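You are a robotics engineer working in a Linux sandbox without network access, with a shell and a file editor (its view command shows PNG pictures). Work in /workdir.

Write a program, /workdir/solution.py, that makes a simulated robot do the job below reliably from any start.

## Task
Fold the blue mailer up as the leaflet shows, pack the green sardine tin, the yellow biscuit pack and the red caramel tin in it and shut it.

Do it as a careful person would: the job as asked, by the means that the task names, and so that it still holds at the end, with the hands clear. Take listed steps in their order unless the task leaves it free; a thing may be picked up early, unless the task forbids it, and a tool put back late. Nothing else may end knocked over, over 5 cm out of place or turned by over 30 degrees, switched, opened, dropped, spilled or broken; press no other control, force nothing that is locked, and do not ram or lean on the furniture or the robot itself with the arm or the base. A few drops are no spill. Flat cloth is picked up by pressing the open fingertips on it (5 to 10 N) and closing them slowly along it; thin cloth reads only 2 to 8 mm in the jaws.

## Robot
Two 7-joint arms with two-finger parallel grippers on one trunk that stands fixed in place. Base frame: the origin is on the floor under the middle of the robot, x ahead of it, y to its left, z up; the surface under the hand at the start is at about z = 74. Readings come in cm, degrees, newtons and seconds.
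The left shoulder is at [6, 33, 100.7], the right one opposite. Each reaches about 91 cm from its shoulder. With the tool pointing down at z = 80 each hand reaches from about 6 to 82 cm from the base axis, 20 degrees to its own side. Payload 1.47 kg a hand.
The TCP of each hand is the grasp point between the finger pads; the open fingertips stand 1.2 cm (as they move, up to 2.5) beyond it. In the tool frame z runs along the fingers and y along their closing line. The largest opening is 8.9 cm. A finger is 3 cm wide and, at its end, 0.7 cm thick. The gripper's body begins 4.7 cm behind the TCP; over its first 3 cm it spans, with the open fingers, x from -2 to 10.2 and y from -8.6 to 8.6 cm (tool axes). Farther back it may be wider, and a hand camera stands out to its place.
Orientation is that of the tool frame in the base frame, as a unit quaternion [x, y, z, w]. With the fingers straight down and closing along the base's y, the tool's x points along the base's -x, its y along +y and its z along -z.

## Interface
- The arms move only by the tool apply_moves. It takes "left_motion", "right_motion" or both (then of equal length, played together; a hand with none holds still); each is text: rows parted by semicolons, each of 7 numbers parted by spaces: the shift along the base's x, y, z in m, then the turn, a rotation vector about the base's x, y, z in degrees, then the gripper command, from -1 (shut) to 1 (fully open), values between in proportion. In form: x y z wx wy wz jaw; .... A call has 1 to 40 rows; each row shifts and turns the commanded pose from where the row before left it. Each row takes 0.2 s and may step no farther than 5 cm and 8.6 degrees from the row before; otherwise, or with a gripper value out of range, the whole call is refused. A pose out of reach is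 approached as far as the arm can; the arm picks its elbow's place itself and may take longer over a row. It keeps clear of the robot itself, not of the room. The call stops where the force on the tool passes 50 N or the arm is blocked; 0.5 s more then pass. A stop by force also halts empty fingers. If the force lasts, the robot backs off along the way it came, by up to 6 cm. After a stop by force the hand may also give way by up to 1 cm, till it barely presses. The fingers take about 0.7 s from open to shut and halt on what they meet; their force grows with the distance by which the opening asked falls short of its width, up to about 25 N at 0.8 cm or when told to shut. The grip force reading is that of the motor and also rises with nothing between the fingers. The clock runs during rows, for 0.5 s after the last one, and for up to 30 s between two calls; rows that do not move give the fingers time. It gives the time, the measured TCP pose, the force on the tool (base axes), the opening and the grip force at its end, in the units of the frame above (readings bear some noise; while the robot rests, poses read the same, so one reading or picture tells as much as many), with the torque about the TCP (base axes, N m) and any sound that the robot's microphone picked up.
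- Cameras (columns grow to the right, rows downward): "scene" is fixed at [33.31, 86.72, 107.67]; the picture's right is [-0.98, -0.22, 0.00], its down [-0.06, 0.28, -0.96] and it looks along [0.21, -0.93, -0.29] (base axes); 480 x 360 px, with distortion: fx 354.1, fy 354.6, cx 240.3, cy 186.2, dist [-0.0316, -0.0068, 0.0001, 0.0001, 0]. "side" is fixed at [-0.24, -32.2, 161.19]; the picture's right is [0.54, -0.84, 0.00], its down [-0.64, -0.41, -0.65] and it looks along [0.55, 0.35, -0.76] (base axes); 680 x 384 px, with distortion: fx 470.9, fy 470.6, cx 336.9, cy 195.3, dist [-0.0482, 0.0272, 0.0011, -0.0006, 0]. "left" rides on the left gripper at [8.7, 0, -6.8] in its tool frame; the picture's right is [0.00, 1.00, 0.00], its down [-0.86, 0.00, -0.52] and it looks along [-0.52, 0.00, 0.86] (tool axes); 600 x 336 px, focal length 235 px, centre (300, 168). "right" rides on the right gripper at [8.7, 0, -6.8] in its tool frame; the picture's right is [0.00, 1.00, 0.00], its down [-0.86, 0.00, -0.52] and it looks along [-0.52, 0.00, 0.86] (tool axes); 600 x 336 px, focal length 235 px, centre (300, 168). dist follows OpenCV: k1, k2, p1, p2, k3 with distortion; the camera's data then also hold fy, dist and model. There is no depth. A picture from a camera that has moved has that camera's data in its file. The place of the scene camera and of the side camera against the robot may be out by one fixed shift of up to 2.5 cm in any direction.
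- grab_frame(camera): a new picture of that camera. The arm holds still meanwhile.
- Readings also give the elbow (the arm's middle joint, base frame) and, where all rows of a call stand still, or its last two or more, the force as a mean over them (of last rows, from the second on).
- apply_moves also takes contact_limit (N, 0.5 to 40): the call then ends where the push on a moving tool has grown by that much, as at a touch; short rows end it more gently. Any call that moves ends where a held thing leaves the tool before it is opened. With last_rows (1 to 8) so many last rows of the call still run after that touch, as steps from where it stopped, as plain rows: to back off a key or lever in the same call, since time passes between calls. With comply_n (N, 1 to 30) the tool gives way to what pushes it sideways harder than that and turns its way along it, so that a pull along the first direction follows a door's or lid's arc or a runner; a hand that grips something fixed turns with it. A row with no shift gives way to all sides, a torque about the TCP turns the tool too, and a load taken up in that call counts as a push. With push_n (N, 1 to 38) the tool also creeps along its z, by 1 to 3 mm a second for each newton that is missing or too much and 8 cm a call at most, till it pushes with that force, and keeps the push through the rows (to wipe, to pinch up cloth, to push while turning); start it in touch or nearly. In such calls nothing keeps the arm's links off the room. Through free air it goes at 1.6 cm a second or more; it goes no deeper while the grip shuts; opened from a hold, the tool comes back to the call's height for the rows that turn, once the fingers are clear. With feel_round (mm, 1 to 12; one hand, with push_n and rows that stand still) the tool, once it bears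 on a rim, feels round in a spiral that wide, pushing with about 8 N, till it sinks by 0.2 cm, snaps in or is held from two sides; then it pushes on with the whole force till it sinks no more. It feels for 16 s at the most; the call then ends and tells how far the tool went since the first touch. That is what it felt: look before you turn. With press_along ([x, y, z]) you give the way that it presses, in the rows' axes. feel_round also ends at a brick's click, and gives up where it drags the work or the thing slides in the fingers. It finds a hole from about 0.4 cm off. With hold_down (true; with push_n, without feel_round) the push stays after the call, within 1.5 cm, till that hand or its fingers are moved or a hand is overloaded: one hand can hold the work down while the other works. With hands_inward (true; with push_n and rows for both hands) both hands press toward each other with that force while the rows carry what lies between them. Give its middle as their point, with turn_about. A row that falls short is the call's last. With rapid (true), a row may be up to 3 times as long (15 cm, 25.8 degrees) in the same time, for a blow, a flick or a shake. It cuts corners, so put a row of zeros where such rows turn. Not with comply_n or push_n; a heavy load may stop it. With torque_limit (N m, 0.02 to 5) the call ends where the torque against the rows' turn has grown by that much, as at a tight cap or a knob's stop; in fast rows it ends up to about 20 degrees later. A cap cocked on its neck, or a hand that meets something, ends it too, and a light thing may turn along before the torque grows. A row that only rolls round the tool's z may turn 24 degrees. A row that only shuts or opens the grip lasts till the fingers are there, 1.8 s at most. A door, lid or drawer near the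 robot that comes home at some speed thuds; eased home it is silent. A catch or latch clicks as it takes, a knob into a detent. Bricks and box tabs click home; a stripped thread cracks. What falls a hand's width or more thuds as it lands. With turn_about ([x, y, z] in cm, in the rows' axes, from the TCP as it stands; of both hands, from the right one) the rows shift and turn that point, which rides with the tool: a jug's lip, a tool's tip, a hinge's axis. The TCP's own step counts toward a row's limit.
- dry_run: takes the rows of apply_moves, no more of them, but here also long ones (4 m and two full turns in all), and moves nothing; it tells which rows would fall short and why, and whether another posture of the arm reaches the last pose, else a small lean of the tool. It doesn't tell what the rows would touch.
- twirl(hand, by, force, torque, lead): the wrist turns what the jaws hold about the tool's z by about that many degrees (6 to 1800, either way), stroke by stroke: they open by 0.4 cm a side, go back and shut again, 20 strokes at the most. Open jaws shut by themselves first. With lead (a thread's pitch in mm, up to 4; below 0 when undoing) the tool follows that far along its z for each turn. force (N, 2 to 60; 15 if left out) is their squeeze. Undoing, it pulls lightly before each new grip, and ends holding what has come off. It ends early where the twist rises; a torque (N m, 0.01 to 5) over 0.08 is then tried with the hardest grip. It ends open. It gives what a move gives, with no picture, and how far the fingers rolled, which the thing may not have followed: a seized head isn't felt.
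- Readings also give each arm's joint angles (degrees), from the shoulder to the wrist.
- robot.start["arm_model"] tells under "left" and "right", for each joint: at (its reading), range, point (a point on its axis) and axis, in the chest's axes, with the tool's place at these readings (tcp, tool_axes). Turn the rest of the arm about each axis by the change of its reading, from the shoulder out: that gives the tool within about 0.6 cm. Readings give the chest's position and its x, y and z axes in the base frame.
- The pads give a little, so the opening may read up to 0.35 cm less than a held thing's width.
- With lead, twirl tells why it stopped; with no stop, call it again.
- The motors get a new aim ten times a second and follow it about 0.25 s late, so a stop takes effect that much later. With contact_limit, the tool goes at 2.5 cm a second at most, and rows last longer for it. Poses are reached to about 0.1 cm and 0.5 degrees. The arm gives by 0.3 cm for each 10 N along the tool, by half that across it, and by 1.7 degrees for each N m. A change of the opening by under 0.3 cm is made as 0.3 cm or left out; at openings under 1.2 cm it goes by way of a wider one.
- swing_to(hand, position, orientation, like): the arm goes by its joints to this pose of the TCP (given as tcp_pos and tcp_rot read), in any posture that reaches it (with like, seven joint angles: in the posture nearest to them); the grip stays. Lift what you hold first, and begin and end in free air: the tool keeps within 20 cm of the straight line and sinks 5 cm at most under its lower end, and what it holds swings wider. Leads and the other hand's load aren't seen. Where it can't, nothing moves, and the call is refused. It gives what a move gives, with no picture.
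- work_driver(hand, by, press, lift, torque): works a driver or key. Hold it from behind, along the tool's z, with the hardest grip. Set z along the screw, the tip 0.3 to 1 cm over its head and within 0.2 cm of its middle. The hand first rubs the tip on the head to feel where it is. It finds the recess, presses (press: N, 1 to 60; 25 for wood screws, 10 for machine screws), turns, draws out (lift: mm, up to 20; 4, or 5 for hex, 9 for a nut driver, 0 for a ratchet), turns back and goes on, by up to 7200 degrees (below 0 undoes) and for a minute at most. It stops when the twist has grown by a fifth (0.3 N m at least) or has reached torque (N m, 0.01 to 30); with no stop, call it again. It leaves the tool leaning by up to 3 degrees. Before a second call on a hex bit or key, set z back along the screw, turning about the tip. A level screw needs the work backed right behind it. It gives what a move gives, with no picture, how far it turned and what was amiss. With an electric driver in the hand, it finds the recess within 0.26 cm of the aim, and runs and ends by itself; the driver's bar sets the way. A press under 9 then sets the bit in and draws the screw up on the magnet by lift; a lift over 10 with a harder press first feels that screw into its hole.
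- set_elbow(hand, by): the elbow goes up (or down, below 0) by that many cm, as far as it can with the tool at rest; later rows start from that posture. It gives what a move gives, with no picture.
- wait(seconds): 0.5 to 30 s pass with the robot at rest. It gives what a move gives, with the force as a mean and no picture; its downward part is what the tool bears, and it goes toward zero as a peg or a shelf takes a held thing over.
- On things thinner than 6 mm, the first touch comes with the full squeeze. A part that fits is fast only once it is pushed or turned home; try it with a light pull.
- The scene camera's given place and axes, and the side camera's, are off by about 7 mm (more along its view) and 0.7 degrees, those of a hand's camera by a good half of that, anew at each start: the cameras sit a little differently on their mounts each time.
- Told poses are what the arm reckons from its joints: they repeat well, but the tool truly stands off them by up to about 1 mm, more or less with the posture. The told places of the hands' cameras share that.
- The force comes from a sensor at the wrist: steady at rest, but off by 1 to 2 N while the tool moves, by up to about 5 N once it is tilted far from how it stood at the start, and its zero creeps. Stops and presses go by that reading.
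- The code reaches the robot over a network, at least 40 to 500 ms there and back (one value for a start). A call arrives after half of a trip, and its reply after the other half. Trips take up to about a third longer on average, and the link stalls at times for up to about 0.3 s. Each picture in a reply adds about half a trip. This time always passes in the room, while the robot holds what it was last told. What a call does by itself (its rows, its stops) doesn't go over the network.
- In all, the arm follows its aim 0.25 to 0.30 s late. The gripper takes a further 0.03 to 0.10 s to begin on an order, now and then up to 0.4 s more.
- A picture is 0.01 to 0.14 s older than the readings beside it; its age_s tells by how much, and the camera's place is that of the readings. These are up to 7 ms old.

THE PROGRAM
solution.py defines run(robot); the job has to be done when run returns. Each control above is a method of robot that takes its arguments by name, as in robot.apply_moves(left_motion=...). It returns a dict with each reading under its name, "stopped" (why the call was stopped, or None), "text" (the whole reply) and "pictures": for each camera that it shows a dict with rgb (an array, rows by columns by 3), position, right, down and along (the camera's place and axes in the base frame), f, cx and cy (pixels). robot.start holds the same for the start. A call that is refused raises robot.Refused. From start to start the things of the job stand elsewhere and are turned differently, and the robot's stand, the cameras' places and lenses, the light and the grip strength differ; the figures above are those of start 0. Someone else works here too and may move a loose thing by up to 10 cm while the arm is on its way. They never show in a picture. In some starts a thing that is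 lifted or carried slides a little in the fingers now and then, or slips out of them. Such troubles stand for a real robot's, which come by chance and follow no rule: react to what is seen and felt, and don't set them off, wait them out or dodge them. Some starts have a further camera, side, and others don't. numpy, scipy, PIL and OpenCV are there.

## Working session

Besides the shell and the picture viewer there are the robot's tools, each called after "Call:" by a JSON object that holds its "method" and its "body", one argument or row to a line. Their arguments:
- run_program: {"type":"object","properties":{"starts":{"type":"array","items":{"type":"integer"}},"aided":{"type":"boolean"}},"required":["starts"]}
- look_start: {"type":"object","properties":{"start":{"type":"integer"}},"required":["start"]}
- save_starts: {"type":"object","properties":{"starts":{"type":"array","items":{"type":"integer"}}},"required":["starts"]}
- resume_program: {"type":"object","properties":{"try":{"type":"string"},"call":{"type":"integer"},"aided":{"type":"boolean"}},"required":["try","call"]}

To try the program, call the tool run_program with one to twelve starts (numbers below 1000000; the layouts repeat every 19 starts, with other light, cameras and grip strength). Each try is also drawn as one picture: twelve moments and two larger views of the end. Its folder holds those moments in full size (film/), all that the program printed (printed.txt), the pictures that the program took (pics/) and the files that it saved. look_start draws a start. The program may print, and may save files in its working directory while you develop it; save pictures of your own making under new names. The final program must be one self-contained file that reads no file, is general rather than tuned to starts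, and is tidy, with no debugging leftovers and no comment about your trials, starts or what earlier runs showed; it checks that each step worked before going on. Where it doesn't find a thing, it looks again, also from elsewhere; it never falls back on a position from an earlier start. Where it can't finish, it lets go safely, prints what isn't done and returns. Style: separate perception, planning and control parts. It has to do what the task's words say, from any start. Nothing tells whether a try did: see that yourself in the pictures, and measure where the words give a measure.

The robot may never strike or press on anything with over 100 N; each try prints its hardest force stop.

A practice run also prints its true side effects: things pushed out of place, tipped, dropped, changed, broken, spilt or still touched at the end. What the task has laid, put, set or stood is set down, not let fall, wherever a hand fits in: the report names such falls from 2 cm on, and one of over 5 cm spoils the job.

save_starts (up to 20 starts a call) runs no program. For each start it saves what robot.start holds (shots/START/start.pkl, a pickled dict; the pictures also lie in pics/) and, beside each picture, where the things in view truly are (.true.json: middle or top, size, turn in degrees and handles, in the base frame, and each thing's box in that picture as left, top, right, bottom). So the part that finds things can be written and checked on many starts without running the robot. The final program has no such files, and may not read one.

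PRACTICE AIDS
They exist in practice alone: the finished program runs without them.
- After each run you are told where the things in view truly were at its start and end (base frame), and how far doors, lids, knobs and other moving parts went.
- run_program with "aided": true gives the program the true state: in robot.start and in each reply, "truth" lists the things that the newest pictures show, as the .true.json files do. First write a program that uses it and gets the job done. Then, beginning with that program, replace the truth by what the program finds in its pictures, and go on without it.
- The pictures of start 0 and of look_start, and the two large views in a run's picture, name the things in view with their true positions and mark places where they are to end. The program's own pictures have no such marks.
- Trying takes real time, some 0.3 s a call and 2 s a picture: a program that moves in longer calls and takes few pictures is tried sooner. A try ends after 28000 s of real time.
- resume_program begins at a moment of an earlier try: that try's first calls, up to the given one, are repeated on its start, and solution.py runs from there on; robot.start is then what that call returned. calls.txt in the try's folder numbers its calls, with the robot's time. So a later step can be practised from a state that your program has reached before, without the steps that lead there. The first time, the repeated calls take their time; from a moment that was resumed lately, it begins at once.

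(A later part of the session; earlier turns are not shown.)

```bash
cd /workdir; sed -n 1,400p src/5_job.py
```

```text
# ======================================================================================================================
# The job
# ======================================================================================================================

STANDING = 58


def attempts(aim, count=3):
    """Counts the tries at something; the caller breaks off once it has worked."""
    yield from range(count)
    raise Trouble(f'could not {aim}')


class Job:
    def __init__(self, robot):
        self.rig = Rig(robot)
        self.left, self.right = self.rig.hands['left'], self.rig.hands['right']
        self.site = None
        self.packed = {}
        self.tumbled = set()

    def other(self, hand):
        return self.left if hand is self.right else self.right

    # ---- Looking ----

    def accept(self, views, expected):
        """Takes over what the views show of the mailer, if they show it well. `expected` names creases in doubt."""
        fit = track_mailer(views, {**self.rig.mailer, **expected}, list(expected))
        if fit.share > 0.5 and fit.support > 22:
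            self.rig.mailer = fit.state
            return True
        return False

    def look(self, hand, expected=None):
        """Finds from beside the mailer how it stands and is folded."""
        views = []
        for view in hand.views_from([hand.frame.to_base(pose) for pose in lookouts()]):
            views.append(view)
            if self.accept(views, expected or {}):
                return
        raise Trouble('the mailer cannot be made out')

    def glance(self, hand, expected):
        """Looks from where the hand is, and from beside the mailer only if that doesn't do."""
        if not self.accept([self.rig.view(hand.side)], expected):
            hand.rise()
            self.look(hand, expected)

    def shows_rather(self, hand, change):
        """Whether the hand's picture shows the mailer with these creases changed rather than as it was."""
        views, before = [self.rig.view(hand.side)], self.rig.mailer
        return agreement(MAILER, {**before, **change}, views) > agreement(MAILER, before, views)

    def angle(self, crease):
        return self.rig.mailer[crease]

    def is_locked(self, side):
        return self.angle(f'{side} wall top') > 55

    def height(self, panel):
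        """How high a panel reaches above the table."""
        return MAILER.rim(self.rig.mailer)[MAILER.owners == MAILER.names.index(panel), 2].max() - self.rig.mailer['z']

    def table_views(self, hand):
        return hand.views_from(table_lookouts(hand.side, self.rig.mailer['z']))

    def search_mailer(self, views, sweep=180):
        """Finds the mailer roughly: in these views, else from over the table."""
        further = ([view] for hand in (self.left, self.right) for view in self.table_views(hand))
        for some in chain([views], further):
            state = find_mailer(some, self.rig.mailer, sweep)
            if state:
                self.rig.mailer = state
                return
        raise Trouble('the mailer cannot be found')

    def find_tumbled(self, good, view, height):
        """Finds a good by its outline, if it is one that may lie upside down."""
        if good not in self.tumbled:
            return None
        packed = [in_base(block, self.rig.mailer) for other, block in self.packed.items() if other is not good]
        return find_outline(good, view, height, self.site.footprints(but=good) + packed)

    def find_loose(self, good, view, expected=None):
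        """Finds a loose good in a view. Before the work begins it stands on the board."""
        table = self.rig.mailer['z']
        levels = [table + BOARD_HEIGHT, table] if self.site else [table + BOARD_HEIGHT]
        state = find_good(good, view, levels, expected) or self.find_tumbled(good, view, table)
        if state and self.site and state['z'] not in self.site.levels(state):
            levels = self.site.levels(state)
            state = find_good(good, view, levels, state) or self.find_tumbled(good, view, levels[0])
        return state

    def goods_in(self, view, goods):
        """The states of those of these goods that a view shows whole."""
        states = {good: self.find_loose(good, view) for good in goods}
        return {good: state for good, state in states.items()
                if state and view.shows(view.project(good.shape.rim(state))).all()}

    def search_goods(self, goods, first=()):
        """Looks from these base poses and then over the table till it has found the goods. Gives their states."""
        found = {}
        for view in chain(self.right.views_from(first), self.table_views(self.right)):
            found.update(self.goods_in(view, set(goods) - set(found)))
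            if len(found) == len(goods):
                return found
        raise Trouble(' and '.join(f'the {good.name}' for good in goods if good not in found) + ' cannot be found')

    def calibrate(self, hand):
        """Finds the flat blank exactly, and with it how the hand's camera is mounted. Gives the views that it took."""
        rig = self.rig
        for _ in attempts('make out the blank'):
            views = list(hand.views_from(survey_poses(hand.model, rig.mailer)))
            hand.park()
            views.append(rig.view(hand.side))
            fit = refine(MAILER, climb(MAILER, rig.mailer, views)[1], views, dict(x=2, y=2, yaw=5), calibrate=True)
            if fit.share > 0.7:
                rig.mailer, hand.mount = fit.state, fit.mount
                return views
            self.search_mailer(views[-1:] + [rig.view('scene')])

    def survey(self):
        rig = self.rig
        self.search_mailer([View(picture) for picture in rig.robot.start['pictures'].values()])
        self.right.park()
        views = self.calibrate(self.left) + self.calibrate(self.right)
        models = {side: hand.model for side, hand in rig.hands.items()}
        self.site = Site(models, rig.mailer, self.search_goods(GOODS), find_table_edge(views, rig.mailer))

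    # ---- Holding and moving the mailer ----

    def way_to(self, stage, lenience=0):
        """The way to the stage's station; empty if the mailer stands there."""
        station = self.site.station(stage, self.rig.mailer, lenience)
        if station is None and stage.aloof:
            return self.way_to(stage._replace(aloof=0))
        if station is None:
            raise Trouble('there is no place where the arms reach the mailer')
        return [] if station is self.rig.mailer else self.site.way(self.rig.mailer, station)

    def make_way(self, hand, way):
        """Parks a hand clear of the whole way that the mailer is about to go."""
        hand.swing(parking(hand.side, min(way, key=lambda state: SIDES[hand.side] * state['y'])))

    def bring_blank(self):
        """Slides the flat blank under the left fingertips to where it is folded."""
        for attempt in attempts('slide the blank into place', 6):
            self.look(self.left)
            way = self.way_to(FLAT_STAGE, attempt)
            if not way:
                break
            self.make_way(self.right, way)
            spot = floor_press('drag')
            self.left.begin(from_above(spot), [self.left.frame.to_local(Frame(way[-1], 'left').to_base(spot))])
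            self.left.touch(2.5, 4)
            self.left.drag(way)
            self.left.rise()

    def hold(self, hand, stage, path=None):
        """Takes the mailer by the front wall, or as `path` has it, and holds it down at the stage's station."""
        other = self.other(hand)
        if other.wall_grip:
            other.let_go()
        for _ in attempts('take hold of the mailer', 4):
            way, grip = self.way_to(stage), path or front_hold(self.angle('front'))
            if hand.wall_grip and not way:
                break
            if not hand.wall_grip:
                hand.enter(grip[:1], grip)
            if hand.wall_grip or hand.take_wall(grip):
                if way:
                    self.make_way(other, way)
                    hand.slide(way)
                hand.bear(10)
                self.look(other)
                if hand.is_at(hand.wall_grip, 1.5):
                    break
            hand.let_go()
            self.look(hand, {'front': min(90, self.angle('front'))})

    def place(self, stage):
        self.hold(self.right, stage)
        self.left.park()
        self.right.let_go()
        self.look(self.right)

    def keep_in_reach(self, stage):
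        """Puts the mailer back if it has been pushed out of the arms' reach."""
        if self.site.margin(stage, self.rig.mailer, -3) < -3:
            self.place(stage)

    # ---- Folding ----

    def pry_up(self, hand, pry, expected, panel, height, then=()):
        """Pries a panel till it rests this high above the table."""
        for _ in attempts(f'lift the {panel} off the table', 5):
            if self.height(panel) > height:
                break
            if tips_of(hand.aim)[2] > 12:
                hand.enter(pry_outline(pry)[:1], pry_outline(pry) + list(then))
            hand.pry(pry)
            self.glance(hand, expected)

    def pin_blank(self):
        spot = floor_press('front')
        for _ in attempts('pin the blank down'):
            self.bring_blank()
            self.left.begin(from_above(spot))
            self.left.pin(28, braced=6 * Y)
            self.look(self.right)
            if self.left.is_at(spot, 2):
                break
            self.left.rise()

    def fold_front_wall(self):
        if self.angle('front') > STANDING:
            return
        self.pin_blank()
        right = self.right
        for attempt in attempts('fold the front wall up'):
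            entry, arc, out = front_fold(143 + 3 * attempt)
            self.pry_up(right, PRY_FRONT, {'front': 12}, 'front', 1.1, entry + arc)
            if tips_of(right.aim)[2] > 12:
                right.enter(pry_outline(PRY_FRONT)[:1], entry + arc)
                right.move(shifted(pry_outline(PRY_FRONT)[0], -7 * UP))
            right.move(*entry)
            right.move(*arc, step=1)
            self.rig.wait(15)
            right.move(*out)
            right.leave()
            self.look(right, {'front': 84})
            if self.angle('front') > STANDING:
                break
        self.left.leave()

    def fold_back_wall(self):
        left, right = self.left, self.right
        for _ in attempts('fold the back wall up', 4):
            if self.angle('back') > STANDING:
                break
            right.enter(from_above(floor_press('back')))
            right.pin(20)
            self.look(left)
            if right.is_at(floor_press('back'), 3):
                self.pry_up(left, PRY_BACK, {'back': 9}, 'left wing', 1.9)
                left.leave()
                left.enter([lid_shovel(0, 22)], [lid_shovel(angle) for angle in range(0, 147, 7)])
                left.move(lid_shovel(0), step=1.5)
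                left.move(*map(lid_shovel, [*range(6, 85, 6), *range(78, 29, -6)]), step=2)
                right.rise()
                right.begin(from_above(floor_press('side')))
                right.pin(25)
                left.move(*map(lid_shovel, np.linspace(30, 146, 19)), step=2)
                self.rig.wait(15)
                left.move(*map(lid_shovel, np.linspace(146, 80, 11)), step=2)
                left.move(lid_shovel(80, 24))
                left.move(at_gate(left.aim))
                self.look(left, {'back': 73})
            right.leave()

    def fold_ears(self, hand):
        ears = {-1: f'{hand.side} front ear', 1: f'{hand.side} back ear'}
        for attempt in attempts(f'fold the {hand.side} ears in'):
            for end in (end for end, ear in ears.items() if self.angle(ear) < 65):
                entry, arc, out = ear_fold(end, 152 + 4 * attempt)
                if tips_of(hand.aim)[2] > 12:
                    hand.enter(entry, arc)
                else:
                    hand.move(*entry)
                hand.move(*arc, step=1.2)
                self.rig.wait(3)
                hand.move(*out, step=1.5)
            if tips_of(hand.aim)[2] < 12:
                hand.move(fingers_at((20, 0, 6), EAR_ATTITUDE), at_gate(hand.aim))
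            self.look(hand, dict.fromkeys(ears.values(), 86))
            if min(map(self.angle, ears.values())) > 65:
                break

    def raise_side(self, hand):
        outer, inner = f'{hand.side} outer wall', f'{hand.side} inner wall'
        entry, lift, out = side_raise()
        for _ in attempts(f'raise the {hand.side} side', 4):
            if self.height(inner) > 6.5:
                break
            self.pry_up(hand, PRY_SIDE, {inner: 18}, inner, 1.5, entry + lift)
            if tips_of(hand.aim)[2] > 12:
                hand.enter(entry[:1], entry + lift)
            hand.move(*entry)
            hand.move(*lift, step=1)
            hand.move(*out)
            self.look(hand, {outer: 27, inner: 20})

    def prepare_side(self, hand, stage):
        """Folds one side's ears in and raises its wall part way, while the other hand holds the front wall."""
        self.hold(self.other(hand), stage)
        self.fold_ears(hand)
        self.raise_side(hand)

    def prepare_right_side(self):
        self.prepare_side(self.right, RIGHT_STAGE)

    def prepare_left_side(self):
        self.prepare_side(self.left, LEFT_STAGE)

    def lock_side(self, hand):
        """Rolls a raised side over the ears and presses its tabs into the floor."""
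        walls = [f'{hand.side} {part}' for part in ('outer wall', 'wall top', 'inner wall')]
        entry, roll = side_roll()
        for _ in attempts(f'roll the {hand.side} side over the ears'):
            hand.enter(entry, roll)
            hand.move(*roll[:9], step=1.3)
            hand.move(*roll[9:], step=0.6)
            if self.shows_rather(hand, dict(zip(walls, (90, 30, 135)))):
                break
            hand.let_go()
            self.look(hand, {wall: self.angle(wall) for wall in walls[::2]})
            self.raise_side(hand)
        clicks = self.rig.clicks
        for _ in attempts(f'lock the {hand.side} wall', 6):
            if not hand.move(round_wall(3.2, 1.6), round_wall(1.4, 1.6), step=0.5, contact_limit=22):
                hand.grip(0.8)
                hand.press_home()
            if self.rig.clicks == clicks:
                hand.move(round_wall(3.6, hand.pose.width + 0.5), step=0.6)
            if self.rig.clicks > clicks:
                break
            hand.move(round_wall(4.4, 1.2), round_wall(4.8, 0.8), step=0.2, hold=2)
        self.rig.mailer.update(zip(walls, (90, 79, 101)), front=89, back=89)
        self.rig.mailer.update({f'{hand.side} {end} ear': 90 for end in ('front', 'back')})
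        hand.move(round_wall(max(1.5, tips_of(hand.pose)[2]), 4), hold=1)

    def lock_right_side(self):
        """The left hand holds the mailer by the back ear meanwhile, which sets the back wall upright."""
        left, right = self.left, self.right
        if self.is_locked('right'):
            return
        self.hold(right, LOCK_STAGE)
        back = self.angle('back')
        left.enter([ear_press(back, 7), ear_press(back, 1.2)])
        left.touch(2.5)
        left.move(*(ear_press(angle, -0.25) for angle in np.linspace(back, 90, 7)), step=0.4)
        left.bear(15)
        right.let_go()
        self.look(right, {'back': 87, 'front': 86})
        self.lock_side(right)
        right.leave()
        left.leave()

    def lock_left_side(self):
        if not self.is_locked('left'):
            self.hold(self.right, LOCK_STAGE, wall_hold())
            self.lock_side(self.left)
            self.left.leave()

    # ---- Packing ----

    def place_for_packing(self):
        self.place(PACK_STAGE)

    def make_room(self, pickup):
        """Draws a hemmed-in good by its top to where the hand can take it, or else takes the box away from it."""
        hand, spot = self.right, pickup.free_spot()
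        path = spot and pickup.drawing(spot)
        if not path:
            self.place_for_packing()
            return
        hand.swing(*from_above(path[0]), path[1])
        hand.follow(from_above(path[0]), step=2)
        hand.draw(path[1].position - path[0].position)
        self.site.goods[pickup.good] = spot

    def approach(self, good, take, seen):
        """Brings the open jaws just over a loose good. Gives the camera's azimuth, or None if the good has moved.

        Glare may hide it from some heights, so it is enough if it has just been `seen` once.
        """
        hand, goods, camera = self.right, self.site.goods, take.camera
        hover = grasp(good, goods[good], camera, 11, 3)
        hand.swing(hover, grasp(good, goods[good], camera, 0, 3), *take.detour, *map(hand.frame.to_base, way_in(0, 0)))
        hand.follow([hover])
        for low in (False, True, True, True):
            expected, view = goods.pop(good), self.rig.view('right')
            goods.update({} if self.tumbled else self.goods_in(view, list(goods)))
            found = self.find_loose(good, view, expected)
            seen = seen or found is not None
            if low and not seen:
                break
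            state = goods[good] = found or expected
            moved = np.linalg.norm((place_of(state) - place_of(expected))[:2])
            turned = 0 if is_round(good) else wrap(state['yaw'] - camera, 180)
            camera += turned
            room = Pickup(good, self.site, self.rig.mailer).room(state, camera, take.detour)
            if moved > 3 or abs(turned) > 20 or room < 0:
                break
            hand.follow([grasp(good, state, camera, 3.3, 2)])
            if low and moved < 0.6 and abs(turned) < 4:
                return camera
        return None
```

```bash
cd /workdir; sed -n 400,700p src/5_job.py
```

```text
    def pick(self, good, take, seen):
        """Takes a loose good up and brings it beside the box. Tells whether the jaws hold it."""
        hand, camera = self.right, self.approach(good, take, seen)
        if camera is None or not hand.touch(4.8):
            return False
        state = self.site.goods.pop(good)
        touched = tips_of(hand.base_pose)[2] - state['z']
        if touched > BOARD_HEIGHT + 0.3:
            return False
        height = np.clip(GRIP_HEIGHT, touched + 0.15, touched + GRIP_HEIGHT)
        hand.follow([grasp(good, state, camera, height, slack) for slack in (2, 0.6, -0.5)], hold=3)
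        hand.load = good
        hand.rise(5, step=1.5)
        if hand.has_load():
            hand.follow(take.detour + [hand.frame.to_base(way_in(good.width - 0.5, 0)[0])], step=2.5)
        return hand.has_load()

    def held_offset(self, good, view):
        """How far behind the fingertips the view shows the middle of the held good."""
        hand = self.right
        x, y, z = tips_of(hand.base_pose)
        expected = dict(x=x, y=y, z=z - GRIP_HEIGHT, yaw=azimuth_of(hand.base_pose.rotation[:, 0]))
        state = find_good(good, view, (z - GRIP_HEIGHT, z - GRIP_HEIGHT - 0.6), expected) or expected
        return np.clip((place_of(state) - place_of(expected)) @ hand.frame.axes[:, 1], -3, 3)

    def set_down(self, good):
        """Carries the held good into the box and lets go of it there, unless it slips out on the way."""
        hand, width = self.right, good.width - 0.5
        x, y = landing(good, self.packed.values())
        self.accept([self.rig.view('right')], {})
        hand.move(*way_in(width, x), step=2.5)
        for _ in range(2):
            hand.rise(10.5)
            view = self.rig.view('right')
            self.accept([view], {})
            if not hand.has_load():
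                hand.rise(15)
                return
            middle = y - self.held_offset(good, view)
            hand.move(over_box(x, middle, 10.5, width))
            if not hand.move(over_box(x, middle, 3.8, width), step=2, contact_limit=4):
                hand.touch(3.4)
            if tips_of(hand.pose)[2] < FLOOR_HEIGHT + GRIP_HEIGHT + 0.9:
                break
        hand.load = None
        hand.shift(0.1 * UP, good.width + 0.6, hold=3)

    def note_if_packed(self, good, state):
        inside = relative(state, self.rig.mailer)
        if TRAY.distance(place_of(inside)) < 0:
            self.packed[good] = footprint(good, inside)
            self.site.goods.pop(good, None)

    def look_inside(self, *awaited):
        """Finds the packed goods and the awaited ones in the box, from over its middle. The fingers end shut."""
        hand = self.right
        if tips_of(hand.aim)[2] > 12:
            hand.enter([over_box(0, 1, 13)])
        hand.rise(5)
        hand.move(over_box(0, 1, tips_of(hand.aim)[2]), over_box(0, 1, 6), step=2)
        view = self.rig.view('right')
        self.accept([view], {})
        for good in (*self.packed, *awaited):
            floor = self.rig.mailer['z'] + FLOOR_HEIGHT
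            state = (find_good(good, view, [floor]) or find_good(good, view, [floor + GOOD_HEIGHT])
                     or self.find_tumbled(good, view, floor))
            if state:
                self.note_if_packed(good, state)

    def push_aside(self, good):
        """Pushes a packed good towards its wall to make room for the next."""
        hand, side = self.right, np.sign(ASIDE[good])
        for _ in range(3):
            if side * (ASIDE[good] - self.packed[good].x) < 0.4:
                break
            above, beside, end = side_push(self.packed[good], ASIDE[good])
            hand.move(above)
            if not hand.move(beside, step=0.5, contact_limit=2.5):
                hand.move(end, step=0.4, contact_limit=4)
                hand.shift(-0.5 * side * X)
            self.look_inside()

    def draw_in(self):
        """Draws the goods by their tops out of the way of the wings and the tuck flap."""
        hand = self.right
        for _ in range(8):
            block = max(self.packed.values(), key=lambda block: np.linalg.norm(overhang(block)))
            shift = overhang(block)
            if np.linalg.norm(shift) < 0.1:
                break
            hand.move(top_spot(block))
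            hand.draw(hand.frame.axes @ shift)
            self.look_inside()

    def recover(self, good):
        """Finds a good that was moved or has slipped out. If its colour shows nowhere, it has tumbled over."""
        beside = [self.right.frame.to_base(pose) for pose in side_lookouts()]
        try:
            state = self.search_goods([good], beside)[good]
        except Trouble:
            self.tumbled.add(good)
            self.look_inside(good)
            if good in self.packed:
                return
            self.right.leave()
            state = self.search_goods([good], beside)[good]
        self.site.goods[good] = state
        self.note_if_packed(good, state)

    def bring_in(self, good, just_seen):
        """One try at getting a loose good into the box."""
        pickup = Pickup(good, self.site, self.rig.mailer)
        take = pickup.best_take()
        if take is None:
            self.make_room(pickup)
        elif self.pick(good, take, just_seen):
            self.set_down(good)
            self.look_inside(good)
            if good not in self.packed:
                self.right.leave()
        else:
            self.right.grip(good.width + 2)

    def pack(self, good):
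        for _ in attempts(f'pack the {good.name}', 12):
            if good in self.packed:
                break
            self.right.rise()
            lost = good not in self.site.goods
            if lost:
                self.recover(good)
            if good not in self.packed:
                self.keep_in_reach(PACK_STAGE)
                self.bring_in(good, lost)
        if tips_of(self.right.aim)[2] > 12:
            self.keep_in_reach(PACK_STAGE)
            self.look_inside()
        if good in ASIDE:
            self.push_aside(good)
        else:
            self.draw_in()
        self.right.leave()

    def pack_sardine_tin(self):
        self.pack(SARDINES)

    def pack_biscuit_pack(self):
        self.pack(BISCUITS)

    def pack_caramel_tin(self):
        self.pack(CARAMELS)

    # ---- The lid ----

    def fold_wing(self, hand, firmness):
        self.hold(self.other(hand), LID_STAGE)
        entry, arc, out = wing_fold(182 + 3 * firmness)
        hand.enter(entry, arc)
        hand.move(*arc, step=1.2)
        self.rig.wait(2 + 6 * firmness)
        hand.move(*out, step=1.5)
        hand.move(at_gate(hand.aim))
        self.rig.mailer[f'{hand.side} wing'] = 93

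    def fold_tuck_flap(self, hand, firmness):
        self.hold(self.other(hand), LID_STAGE)
        entry, arc, out = tuck_fold(116 + 5 * firmness)
        hand.enter(entry, arc)
        hand.move(arc[0], hold=1)
        hand.move(*arc[1:])
        hand.move(*out)
        hand.move(at_gate(hand.aim))
        self.rig.mailer['tuck'] = 59

    def fold_lid_flaps(self):
        """The wings have to rest square to the lid or a little beyond, or they catch on the side walls."""
        left, right = self.left, self.right
        folds = (('tuck', 45, self.fold_tuck_flap, right), ('right wing', 88, self.fold_wing, right),
                 ('left wing', 88, self.fold_wing, left))
        for attempt in range(3):
            for flap, least, fold, hand in folds:
                if self.angle(flap) < least:
                    fold(hand, attempt)
            for hand in (left, right):
                if hand.wall_grip:
                    hand.let_go()
            flaps = {flap: self.angle(flap) for flap, *_ in folds}
            right.enter([lid_lookout()])
            seen = self.accept([self.rig.view('right')], flaps)
            right.leave()
            if not seen:
                self.look(right, flaps)
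            if all(self.angle(flap) >= least for flap, least, *_ in folds):
                break

    def swing_lid(self, hand):
        """Swings the lid down with the tuck flap steered in. Tells whether it came right down."""
        entry, swing, home = lid_shut(min(60, self.angle('lid')))
        hand.enter(entry, swing + home)
        if not hand.move(*swing, step=1, contact_limit=14):
            hand.move(*home[:2], step=1)
            hand.move(*home[2:], step=0.5, contact_limit=14)
        came_down = tips_of(hand.pose)[2] < LID_CREASE[2] + 0.7
        hand.rise(24, step=2)
        hand.leave()
        return came_down

    def shut_lid(self):
        """The right hand pins the box by a side wall meanwhile, since bending the tuck flap would push it away."""
        left, right = self.left, self.right
        for attempt in attempts('shut the lid', 4):
            if self.angle('lid') < 15:
                self.keep_in_reach(LID_STAGE)
            beside, on_wall = wall_press(27 + 3 * attempt)
            right.enter([beside, on_wall])
            right.pin(15)
            self.look(left, {'lid': self.angle('lid')})
            pressed_home = right.is_at(on_wall, 1) and self.swing_lid(left)
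            right.move(beside)
            right.leave()
            self.rig.mailer['tuck'] = 90 if pressed_home else 62
            self.look(right, {'lid': 90 if pressed_home else 40})
            if pressed_home and self.angle('lid') > 82:
                break
        left.park()
        right.park()

    # ---- The whole ----

    def steps(self):
        return [self.survey, self.fold_front_wall, self.fold_back_wall, self.prepare_right_side, self.prepare_left_side,
                self.lock_right_side, self.lock_left_side, self.place_for_packing, self.pack_sardine_tin,
                self.pack_biscuit_pack, self.pack_caramel_tin, self.fold_lid_flaps, self.shut_lid]

    def clear_hands(self):
        """Takes both hands away from the work, the one that holds the mailer last."""
        if 'x' not in self.rig.mailer:
            return
        for hand in sorted((self.left, self.right), key=lambda hand: bool(hand.wall_grip)):
            for _ in range(2):
                with suppress(Trouble):
                    hand.back_off()
                    break

    def take_stock(self):
        """Finds after a setback where the mailer stands, and how far the creases that are still free are folded."""
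        if not self.site:
            return
        views = [self.rig.view(camera) for camera in ('left', 'right')]
        if not self.accept(views, {}):
            self.search_mailer(views + [self.rig.view('scene')], sweep=60)
        for hand in (self.left, self.right):
            creases = ['lid'] if self.is_locked('right') else ['front', 'back']
            creases += [] if self.is_locked(hand.side) else [f'{hand.side} outer wall', f'{hand.side} inner wall']
            self.look(hand, {crease: self.angle(crease) for crease in creases})


def run(robot):
    job = Job(robot)
    to_do = job.steps()
    for setbacks in range(4):
        try:
            if setbacks:
                job.take_stock()
            while to_do:
                to_do[0]()
                del to_do[0]
            print('The mailer is folded, packed and shut.')
            return
        except Trouble as trouble:
            print(f'Setback: {trouble}.')
            job.clear_hands()
    print('Not done:', ', '.join(step.__name__.replace('_', ' ') for step in to_do))
```

```bash
cd /workdir; cat src/1_perception.py; cat dev/harness.py
```

```text
# ======================================================================================================================
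# Perception
# ======================================================================================================================

def unclipped(channel):
    """Stretches the highlights of a channel, which the camera compresses."""
    return np.maximum(channel, 3 * channel - 410)


# For each colour: the contrast that shows it, as (more, less) of the channels; the ratio of their difference to their
# sum at which a pixel is undecided; and how far from that ratio it is sure.
COLOURS = {'blue': (lambda r, g, b: (b, r), 0.06, 0.2),
           'red': (lambda r, g, b: (r, g), 0.33, 0.1),
           'green': (lambda r, g, b: (g, np.maximum(r, b)), 0.02, 0.07),
           'yellow': (lambda r, g, b: (unclipped(np.minimum(g, r)), b), 0.38, 0.08)}

Fit = namedtuple('Fit', 'state mount support share')


class View:
    """A picture with its camera. `mount` corrects the told camera by a shift and a turn in its own axes."""

    def __init__(self, picture, mount=np.zeros(6)):
        self.rgb = cv2.GaussianBlur(np.float32(picture['rgb']), (0, 0), 0.7)
        self.size = vec(*self.rgb.shape[1::-1])
        self.focal, self.centre = picture['f'], vec(picture['cx'], picture['cy']) - 0.5
        self.told_position = vec(*picture['position'])
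        self.told_axes = vec(picture['right'], picture['down'], picture['along'])
        self.maps, self.strictness = {}, 0
        self.set_mount(mount)

    def stricter(self, by):
        """The same view, asking for that much purer colours."""
        view = copy(self)
        view.maps, view.strictness = {}, by
        return view

    def set_mount(self, mount):
        self.mount = mount
        self.position = self.told_position + mount[:3] @ self.told_axes
        self.axes = rot(mount[3:]) @ self.told_axes

    def in_camera(self, points):
        return (points - self.position) @ self.axes.T

    def pixels_of(self, seen):
        return self.centre + self.focal * seen[..., :2] / np.maximum(seen[..., 2:], 1e-3)

    def project(self, points):
        return self.pixels_of(self.in_camera(points))

    def on_plane(self, pixels, height):
        """Where the rays through these pixels meet a level plane."""
        rays = np.c_[(pixels - self.centre) / self.focal, np.ones(len(pixels))] @ self.axes
        return self.position + rays * (height - self.position[2]) / np.minimum(rays[:, 2:], -1e-3)

    def shows(self, pixels, border=0):
        return ((pixels >= border) & (pixels <= self.size - 1 - border)).all(-1)

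    def colour(self, name):
        """Two maps of a colour: a vote from -1 (not it) to 1 (it), and its contrast, which mixes linearly."""
        if name not in self.maps:
            channels, undecided, sure = COLOURS[name]
            more, less = channels(*cv2.split(self.rgb))
            contrast = more - less - (undecided + self.strictness) * (more + less + 12)
            if name != 'blue':
                contrast = cv2.morphologyEx(contrast, cv2.MORPH_CLOSE, np.ones((5, 5), np.uint8))
            self.maps[name] = np.clip(contrast / (more + less + 12) / sure, -1, 1), contrast
        return self.maps[name]


def sample(image, pixels):
    return cv2.remap(image, np.float32(pixels), None, cv2.INTER_LINEAR)


def clip_near(polygon, near=2.0):
    """The part of a polygon (camera axes) that lies in front of the camera."""
    if polygon[:, 2].min() >= near:
        return polygon
    kept = []
    for a, b in zip(polygon, np.roll(polygon, -1, 0)):
        if a[2] >= near:
            kept.append(a)
        if (a[2] >= near) != (b[2] >= near):
            kept.append(a + (b - a) * (near - a[2]) / (b[2] - a[2]))
    return np.array(kept)


def silhouette(shape, state, view):
    """The pixels that the shape covers in its own colour."""
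    mask = np.zeros(view.rgb.shape[:2], np.uint8)
    for R, origin, outline in zip(*shape.frames(state), shape.outlines):
        lift = R[:, 2] * shape.half * np.sign((view.position - origin) @ R[:, 2])
        seen = clip_near(view.in_camera(origin + lift + outline @ R[:, :2].T))
        if len(seen) > 2:
            cv2.fillConvexPoly(mask, cv2.convexHull(np.int32(16 * view.pixels_of(seen))), 1, shift=4)
    return mask


def agreement(shape, state, views):
    """The sum of the colour's votes over all pixels that the shape covers."""
    total = 0.0
    for view in views:
        mask = silhouette(shape, state, view)
        total += cv2.mean(view.colour(shape.colour)[0], mask)[0] * cv2.countNonZero(mask)
    return total


def climb(shape, state, views, steps=(4, 2, 1, 0.5)):
    """Shifts and turns the shape for as long as it covers its colour better."""
    best = agreement(shape, state, views)
    for step in steps:
        before = None
        while best != before:
            before = best
            for (key, scale), sign in product((('x', 1), ('y', 1), ('yaw', 2.5)), (1, -1)):
                moved = {**state, key: state[key] + sign * scale * step}
                score = agreement(shape, moved, views)
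                if score > best:
                    state, best = moved, score
    return best, state


def scan_crease(state, views, crease, angles):
    """The crease's angle that explains the pictures best; where they leave it open, the one nearest the expected."""
    def merit(angle):
        return agreement(MAILER, {**state, crease: angle}, views) - 2 * abs(angle - state[crease])
    return {**state, crease: float(max(angles, key=merit))}


def first_hits(shape, state, eye, targets, skip):
    """How far each ray from the eye gets before it meets a panel, in parts of the way to its target."""
    rays, nearest = targets - eye, np.full(len(targets), np.inf)
    for index, (R, origin, (outward, limits)) in enumerate(zip(*shape.frames(state), shape.bounds)):
        start, way = (eye - origin) @ R, rays @ R
        part = -start[2] / (way[:, 2] + 1e-12)
        inside = ((start[:2] + part[:, None] * way[:, :2]) @ outward.T <= limits).all(1)
        nearest = np.where(inside & (part > 0) & (skip != index), np.minimum(nearest, part), nearest)
    return nearest


class Contour:
    """The points of a shape's outline that a view should show against another colour, and where it does."""

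    def __init__(self, shape, state, view, reach):
        self.shape, self.view = shape, view
        rotations = shape.frames(state)[0][shape.owners]
        middle = shape.rim(state)
        normal = rotations[:, :, 2]
        outward = np.einsum('nij,nj->ni', rotations[:, :, :2], shape.normals)
        self.lift = np.sign(((view.position - middle) * normal).sum(1)) * shape.half
        edge = middle + normal * self.lift[:, None]
        pixels = view.project(edge)
        tangent = view.project(edge + 0.1 * np.cross(normal, outward)) - pixels
        across = tangent[:, ::-1] * (1, -1) / (np.linalg.norm(tangent, axis=1, keepdims=True) + 1e-9)
        spread = ((view.project(edge + 0.1 * outward) - pixels) * across).sum(1)
        across *= np.sign(spread)[:, None]
        usable = view.shows(pixels, 4) & (view.in_camera(edge)[:, 2] > 3) & (abs(spread) > 0.1)
        usable &= sample(silhouette(shape, state, view), (pixels + 2.5 * across)[None])[0] == 0
        usable &= first_hits(shape, state, view.position, middle - 0.2 * outward, shape.owners) > 0.98
        if shape.sided and reach > 3:
            usable &= ((view.position - middle) * outward).sum(1) < 0
        self.chosen = np.flatnonzero(usable)
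        self.expected = len(self.chosen)
        self.across, self.found = across[usable], pixels[usable]
        if self.expected:
            self.search(reach)

    def search(self, reach):
        """Moves each point along its normal to the nearest place where the colour ends, or drops it."""
        offsets = np.arange(-reach - 3, reach + 3.5, 0.5)
        lines = self.found[:, None] + offsets[:, None] * self.across[:, None]
        votes, contrast = (sample(image, lines) for image in self.view.colour(self.shape.colour))
        votes[~self.view.shows(lines)] = np.nan
        step = np.nan_to_num(np.minimum(votes[:, :-12], votes[:, 2:-10]) - votes[:, 10:-2], nan=-2)
        best = np.argmax(np.minimum(step, 1.5) - 0.02 * abs(offsets[6:-6]), 1)
        rows = np.arange(len(best))
        window = contrast[rows[:, None], best[:, None] + np.arange(13)]
        slopes = np.maximum(window[:, :-1] - window[:, 1:], 0) ** 2 + 1e-6
        offset = offsets[best] + slopes @ (np.arange(12) + 0.5) / 2 / slopes.sum(1)
        clear = (step[rows, best] > 1.25) & (votes[rows, best + 2] > 0.4)
        self.chosen, self.across = self.chosen[clear], self.across[clear]
        self.found = self.found[clear] + offset[clear, None] * self.across

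    def misses(self, rotations, origins):
        """How many pixels the outline is off at each point."""
        owners = self.shape.owners[self.chosen]
        local = np.c_[self.shape.points[self.chosen], self.lift[self.chosen]]
        edge = origins[owners] + np.einsum('nij,nj->ni', rotations[owners], local)
        return ((self.view.project(edge) - self.found) * self.across).sum(1)


def refine(shape, state, views, spreads, calibrate=False):
    """Fits the outline to the colour's edges. `spreads` tells which values are free, and how uncertain.

    With `calibrate` the views' common camera mount is fitted as well.
    """
    keys = list(spreads)
    prior, spread = vec(*(state[key] for key in keys)), vec(*spreads.values())
    if calibrate:
        prior, spread = np.r_[prior, np.zeros(6)], np.r_[spread, [0.4] * 6]

    def unpack(values):
        for view in views if calibrate else ():
            view.set_mount(values[-6:])
        return {**state, **dict(zip(keys, values.tolist()))}

    def misses(values):
        frames = shape.frames(unpack(values))
        return np.concatenate([contour.misses(*frames) for contour in contours])

    values = prior
    for reach, scale in ((12, 5), (8, 3), (5, 1.5), (3, 0.8), (3, 0.8)):
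        contours = [Contour(shape, unpack(values), view, reach) for view in views]
        off = misses(values)
        slopes = np.array([(misses(values + nudge) - off) / 0.01 for nudge in 0.01 * np.eye(len(values))]).T
        change = np.zeros(len(values))
        for _ in range(4):
            weights = 0.5 / (scale ** 2 + (off + slopes @ change) ** 2)
            change = np.linalg.solve((slopes.T * weights) @ slopes + np.diag(spread ** -2),
                                     (prior - values) / spread ** 2 - (slopes.T * weights) @ off)
        values = values + change
    support = int((abs(misses(values)) < 1.5).sum())
    return Fit(unpack(values), views[0].mount, support, support / max(1, sum(c.expected for c in contours)))


def table_map(view, image, xs, ys, height):
    """An image of the view resampled onto the table's plane, rows along x; nan where the view doesn't reach."""
    seen = view.in_camera(np.stack(np.broadcast_arrays(xs[:, None], ys[None], height), -1))
    pixels = view.pixels_of(seen)
    return np.where(view.shows(pixels) & (seen[..., 2] > 1), sample(image, pixels), np.nan)


def find_mailer(views, state, sweep):
    """Searches the whole table for the mailer, folded as in `state` and turned from it by up to `sweep`.

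    Gives its rough state, or None.
    """
    xs, ys = np.arange(12.0, 90), np.arange(-70.0, 80)
    votes = np.nansum([table_map(view, view.colour('blue')[0], xs, ys, state['z']) for view in views], 0)
    count, _, stats, centres = cv2.connectedComponentsWithStats(np.uint8(votes > 0.5))
    if count < 2 or stats[1:, cv2.CC_STAT_AREA].max() < 100:
        return None
    column, row = centres[1 + stats[1:, cv2.CC_STAT_AREA].argmax()]
    seeds = [{**state, 'x': xs[0] + row, 'y': ys[0] + column, 'yaw': state['yaw'] + turn}
             for turn in range(-sweep, sweep + 1, 30)]
    best = max((climb(MAILER, seed, views, (4, 2)) for seed in seeds), key=lambda result: result[0])
    return climb(MAILER, best[1], views, (1, 0.5))[1]


def track_mailer(views, state, doubts):
    """Fits the mailer to the views, beginning with the expected state. The creases in doubt may be at any angle."""
    def fitted(state):
        off_the_table = MAILER.frames(state)[0][:, 2, 2] < 0.999
        spreads = {name: 4 for name, raised in zip(MAILER.names, off_the_table) if raised}
        return refine(MAILER, state, views, {**spreads, **dict.fromkeys(doubts, 10), 'x': 1, 'y': 1, 'yaw': 3})

    def scanned(state):
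        for crease in doubts * min(2, len(doubts)):
            state = scan_crease(state, views, crease, np.arange(0, 104, 4))
        return state

    fits = [fitted(scanned(state))]
    if doubts and fits[0].share < 0.6:
        fits.append(fitted(state))
    if max(fit.share for fit in fits) < 0.6:
        fits.append(fitted(scanned(climb(MAILER, state, views)[1])))
    return max(fits, key=lambda fit: fit.support)


def blobs_like(shape, view, height):
    """Rough states for the patches of the shape's colour that have about its size."""
    size = np.sort(np.ptp(shape.outlines[0], axis=0))
    blobs = cv2.findContours(np.uint8(view.colour(shape.colour)[0] > 0), cv2.RETR_LIST, cv2.CHAIN_APPROX_SIMPLE)[0]
    for blob in sorted(blobs, key=cv2.contourArea, reverse=True)[:8]:
        corners = view.on_plane(blob[:, 0], height + shape.rise)[:, :2]
        (x, y), sides, angle = cv2.minAreaRect(np.float32(corners))
        if (0.6 * size < np.sort(sides)).all() and (np.sort(sides) < 1.3 * size + 3).all() and np.hypot(x, y) < 95:
            yield dict(x=x, y=y, z=height, yaw=angle if sides[0] > sides[1] else angle + 90)


def is_good(shape, fit, view):
    """Whether the fitted shape is filled with its colour, and is set off by its edges or as a whole."""
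    mask = silhouette(shape, fit.state, view)
    ring = cv2.dilate(mask, np.ones((3 + int(np.sqrt(cv2.countNonZero(mask)) / 3),) * 2, np.uint8)) - mask
    inside, around = (cv2.mean(view.colour(shape.colour)[0], part)[0] for part in (mask, ring))
    if inside < 0.25 or shape.colour == 'green' and cv2.mean(view.colour('yellow')[0], mask)[0] > -0.5:
        return False
    edges = fit.support / len(shape.points)
    return fit.share > 0.4 and edges > 0.3 or inside - around > 1.1 and edges > 0.2


def find_good(good, view, heights, expected=None):
    """Searches a view for a good whose foot is at one of these heights. Gives its state, or None."""
    shape, fits = good.shape, []
    for variant in map(view.stricter, (0, -0.07, 0.035, 0.07, -0.13)):
        seeds = [seed for z in heights for seed in blobs_like(shape, variant, z)]
        for seed in seeds + [{**expected, 'z': z} for z in heights if expected]:
            seed = climb(shape, seed, [variant], (1, 0.5, 0.25))[1]
            fit = refine(shape, seed, [variant], dict(x=2, y=2, yaw=10))
            if is_good(shape, fit, variant):
                fits.append(fit)
        if any(fit.share > 0.7 for fit in fits):
            break
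    return max(fits, key=lambda fit: fit.support).state if fits else None


def grain(image):
    """An image's slopes as complex numbers of twice their direction, so that rising and falling edges are alike."""
    along_rows, along_columns = np.gradient(image)
    return (along_rows + 1j * along_columns) ** 2


def find_outline(good, view, height, taken):
    """Searches a view for the bare outline of a good that lies upside down, away from the taken blocks."""
    step = 0.2
    xs, ys = view.on_plane(view.centre[None], height)[0, :2, None] + step * np.arange(-125, 126)
    grid = np.stack(np.meshgrid(xs, ys, indexing='ij'), -1)
    edges = np.nan_to_num(sum(grain(table_map(view, np.log(channel + 30), xs, ys, height + GOOD_HEIGHT))
                              for channel in cv2.split(view.rgb)))
    edges /= abs(edges) + 0.004
    off_mailer = table_map(view, view.colour('blue')[0], xs, ys, height + GOOD_HEIGHT) < -0.5
    free = np.all([off_mailer] + [block.distance(grid) > 0 for block in taken], 0)
    best, best_match = None, 0.5
    for yaw in range(0, 1 if is_round(good) else 180, 4):
        distance = footprint(good, dict(x=xs.mean(), y=ys.mean(), z=height, yaw=yaw)).distance(grid[90:-90, 90:-90])
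        facing = np.round((azimuth_of(np.gradient(distance)) - yaw) / 90) % 4
        sides = [(abs(distance) < step) & (facing == side) for side in range(4)]
        matches = [fftconvolve(edges, side * grain(distance / step).conj(), 'same').real / side.sum() for side in sides]
        matches = free * (np.min(matches, 0) + np.mean(matches, 0)) / 2
        if matches.max() > best_match:
            x, y = grid.reshape(-1, 2)[matches.argmax()]
            best, best_match = dict(x=x, y=y, z=height, yaw=yaw), matches.max()
    return best


def find_table_edge(views, state):
    """The x of the table's front edge: the line across the pictures from which on they show bright wood."""
    xs, ys = np.arange(12, state['x'] - 3, 0.25), state['y'] + np.arange(-45.0, 46)
    steps = []
    for view in views:
        blue = view.colour('blue')
        near_blue = cv2.dilate(np.uint8(blue[0] > 0), np.ones((5, 5), np.uint8)) > 0
        wood = np.where(near_blue, np.nan, np.log(np.maximum(view.rgb[..., 0] - view.rgb[..., 2], 0) + 10))
        strip = table_map(view, np.float32(wood), xs, ys, state['z'])
        steps.append(strip[6:] - strip[:-6])
    steps = np.concatenate(steps, 1)
    merit = np.nansum(np.clip(steps, -0.6, 0.6), 1) / (np.isfinite(steps).sum(1) + 20)
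    return xs[3 + merit.argmax()] if merit.max() > 0.15 else None



# ---- development harness ----
import pickle, time, traceback, sys
LOG = open('log.txt', 'w')
D = dict(n=0, seen={}, T={}, t0=time.time(), last={})
def log(*a): print(*a, file=LOG); LOG.flush()
def fm(v, n=1): return '(' + ','.join(('%.*f' % (n, x)).replace('0.', '.') if abs(x) < 1 else '%.*f' % (n, x) for x in v) + ')'
def note(r):
    D['seen'] = {t['name']: t for t in r.get('truth', [])}; D['T'].update(D['seen'])
def changes():
    st = true_state(D['seen']); out = []
    for k, v in SHORT.items():
        if k in st and abs(st[k] - D['last'].get(k, 0)) > 1.6: out.append('%s=%.0f' % (v, st[k])); D['last'][k] = st[k]
    m = D['seen'].get('blue mailer')
    if m:
        b = vec(*m['centre'], m['yaw'] / 4, m['tilt'] / 4)
        if abs(b - D.get('box', 0)).max() > .26: D['box'] = b; out.append('box%s y%.0f t%.0f' % (fm(m['centre']), m['yaw'], m['tilt']))
    for g in GOODS:
        t = D['seen'].get(g.name)
        if t and 'rig' in D and 'x' in D['rig'].mailer:
            b = vec(*t['centre'], t['tilt'] / 8)
            if abs(b - D.get(g.name, b * 0)).max() > .3:
                if g.name in D:
                    f = Frame(D['rig'].mailer, 'right'); out.append('%s%s y%.0f t%.0f' % (g.name.split()[1][:3], fm((b[:3] - f.origin) @ f.axes), (t['yaw'] - D['rig'].mailer['yaw']) % 180, t['tilt']))
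                D[g.name] = b
    return ' '.join(out)
def caller():
    f = sys._getframe(2)
    while f and not isinstance(f.f_locals.get('self'), Job): f = f.f_back
    return '%s:%d' % (f.f_code.co_name, f.f_lineno) if f else ''
_call = Rig.call
def call(self, control, **a):
    D['rig'] = self
    r = _call(self, control, **a)
    D['n'] += 1; note(r)
    side = a.get('hand') or next((s for s in SIDES if s + '_motion' in a), None)
    t = ''
    for s, h in self.hands.items() if 'x' in self.mailer else ():
        if s == side:
            t = ' %s:%s f%s' % (s[0], fm(tips_of(h.pose)), fm(h.force, 0)) + (' q%s' % np.round(h.reading('joint angles')).astype(int).tolist() if control == 'swing_to' else ' w%.2f' % h.pose.width if h.pose.width < 8.8 else '') + t
        elif np.linalg.norm(h.force) > 3.5: t += ' %s:f%s' % (s[0], fm(h.force, 0))
    extra = [l.replace('the force on the tool changed by as much as was asked', 'TOUCH').split('; the commanded')[0].replace('out of reach, approached as far as the arm can', 'REACH') for l in r['text'].split('\n') if l and not any(l.startswith(k) for k in ('clock', 'left_', 'right_', 'chest', 'left joints', 'right joints', 'truth', 'stops so far'))]
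    log('#%d %s%s | %s %s' % (D['n'], caller(), t.replace(', ', ','), changes(), '!! ' + ' / '.join(extra) if extra else ''))
    return r
Rig.call = call
def view(self, camera):
    r = self.robot.grab_frame(camera=camera); D['n'] += 1; note(r)
    c = r['pictures'][camera]; mount = self.hands[camera].mount if camera in self.hands else np.zeros(6)
    cv2.imwrite('p%03d_%s.png' % (D['n'], camera), c['rgb'][..., ::-1])
    pickle.dump(dict({k: v for k, v in c.items() if k != 'rgb'}, truth=dict(D['T']), fresh=list(D['seen']), mount=mount, mailer=dict(self.mailer), by=caller(), hands={s: tuple(h.base_pose) for s, h in self.hands.items()}), open('p%03d_%s.pkl' % (D['n'], camera), 'wb'))
    ch = changes()
    if ch: log('#%d pic | %s' % (D['n'], ch))
    return View(c, mount)
Rig.view = view
_track = track_mailer
def track_mailer(views, state, doubts):
    t0 = time.process_time(); fit = _track(views, state, doubts); tr = true_state(D['seen']); t = ''
    pickle.dump((state, doubts, len(views), fit.state), open('t%03d.pkl' % D['n'], 'wb'))
    if 'x' in tr:
        d = (place_of(fit.state) - place_of(tr)) @ rot_z(tr['yaw'])
        t = 'err%s %.1f ' % (fm(d[:2], 2), wrap(fit.state['yaw'] - tr['yaw'])) + ' '.join('%s %.0f/%.0f' % (SHORT[k], fit.state[k], tr[k]) for k in SHORT if k in tr and (k in doubts or abs(fit.state[k] - tr[k]) > 5))
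    log('   fit#%d %s share %.2f n%d %s (%.1fs)' % (D['n'], caller(), fit.share, fit.support, t, time.process_time() - t0))
    return fit
_find = find_good
def find_good(good, view, height, expected=None):
    st = _find(good, view, height, expected); t = D['seen'].get(good.name)
    if st or t: log('   good#%d %s %s' % (D['n'], good.name.split()[1][:3], 'MISS' if not st else 'untrue' if not t else 'err%s %.0f' % (fm((place_of(st) + UP - t['centre']) @ rot_z(D['rig'].mailer['yaw']), 2), 0 if good is CARAMELS else wrap(st['yaw'] - t['yaw'], 180))))
    return st
_outline = find_outline
def find_outline(good, view, height, taken):
    st = _outline(good, view, height, taken); r = st and relative(st, D['rig'].mailer)
    log('   outline#%d' % D['n'], r and fm([r['x'], r['y'], r['yaw'] % 180])); return st
class Resumed:
    def __init__(s, robot, start): s.__dict__.update(robot=robot, start={**start, **robot.start})
    def __getattr__(s, k): return getattr(s.robot, k)
def checkpoint(job, name):
    rig = job.rig
    if __import__('os').path.exists('ck_%s.pkl' % name): name += '_again'
    data = {k: v for k, v in vars(job).items() if not isinstance(v, (Rig, Hand, Site)) and k not in ('packed', 'carried', 'tumbled')}
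    site = job.site and (job.site.near, job.site.far, tuple(job.site.board), {g.name: v for g, v in job.site.goods.items()})
    pickle.dump(dict(job=plain(data), packed={g.name: tuple(b) for g, b in job.packed.items()}, site=site, mailer=rig.mailer, hands={s: (h.mount, tuple(h.base_aim), h.wall_grip and tuple(h.wall_grip)) for s, h in rig.hands.items()}, start={k: rig.robot.start[k] for k in ('arm_model', 'chest position')}, n=D['n']), open('ck_%s.pkl' % name, 'wb'))
    log('==== %s at #%d t=%.0f real=%.0f' % (name, D['n'], rig.readings['clock'], time.time() - D['t0']))
def plain(data): return {k: ('T', type(v).__name__, tuple(v)) if hasattr(v, '_fields') else v for k, v in data.items()}
_refine = refine
def refine(shape, state, views, spreads, calibrate=False):
    fit = _refine(shape, state, views, spreads, calibrate)
    if calibrate:
        tr = true_state(D['T']); log('   cal share %.2f n%d mount %s %s' % (fit.share, fit.support, fm(fit.mount, 2), fm(place_of(fit.state) - place_of(tr), 2) if 'x' in tr else ''))
    return fit
_station = Site.station
def station(self, stage, mailer, lenience=0):
    t0 = time.process_time(); s = _station(self, stage, mailer, lenience)
    if s is not mailer: log('   station', fm([mailer[k] for k in PLACE]), '->', s and fm([s[k] for k in PLACE]), '%.1fs' % (time.process_time() - t0))
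    return s
Site.station = station
class Enough(Exception): pass
_run, _init, _steps, _clear = run, Job.__init__, Job.steps, Job.clear_hands
def init(job, robot):
    ck = pickle.load(open(RESUME[0] + '/ck_%s.pkl' % RESUME[1], 'rb')) if RESUME else None
    _init(job, Resumed(robot, ck['start']) if ck else robot); D['job'] = job
    if ck:
        job.rig.mailer = ck['mailer']; D['n'] = ck['n']
        if ck['site']:
            job.site = S = Site.__new__(Site); S.models = {s: h.model for s, h in job.rig.hands.items()}; S.near, S.far = ck['site'][:2]; S.board = Block(*ck['site'][2]); job.packed = {g: Block(*ck['packed'][g.name]) for g in GOODS if g.name in ck.get('packed', ())}; S.goods = {g: ck['site'][3][g.name] for g in GOODS if g.name in ck['site'][3]}
        for s, h in job.rig.hands.items(): c = ck['hands'][s]; h.mount, h.base_aim, h.wall_grip = c[0], Pose(*c[1]), Pose(*c[2]) if len(c) > 2 and c[2] else None
def steps(job):
    def wrapped(step):
        def go():
            checkpoint(job, step.__name__)
            if step.__name__ == UNTIL: raise Enough()
            step()
        go.__name__ = step.__name__
        return go
    S = _steps(job); names = [s.__name__ for s in S]
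    return [wrapped(s) for s in S[names.index(RESUME[1]) if RESUME else 0:]]
def clear_hands(job):
    log('TROUBLE', sys.exc_info()[1])
    for c in ('scene', 'left', 'right'): job.rig.view(c)
    _clear(job)
Job.__init__, Job.steps, Job.clear_hands = init, steps, clear_hands
def run(robot):
    note(robot.start)
    try: _run(robot); checkpoint(D['job'], 'end')
    except Enough: pass
    except Exception: log(traceback.format_exc()[-1500:]); print(traceback.format_exc()[-500:])
```

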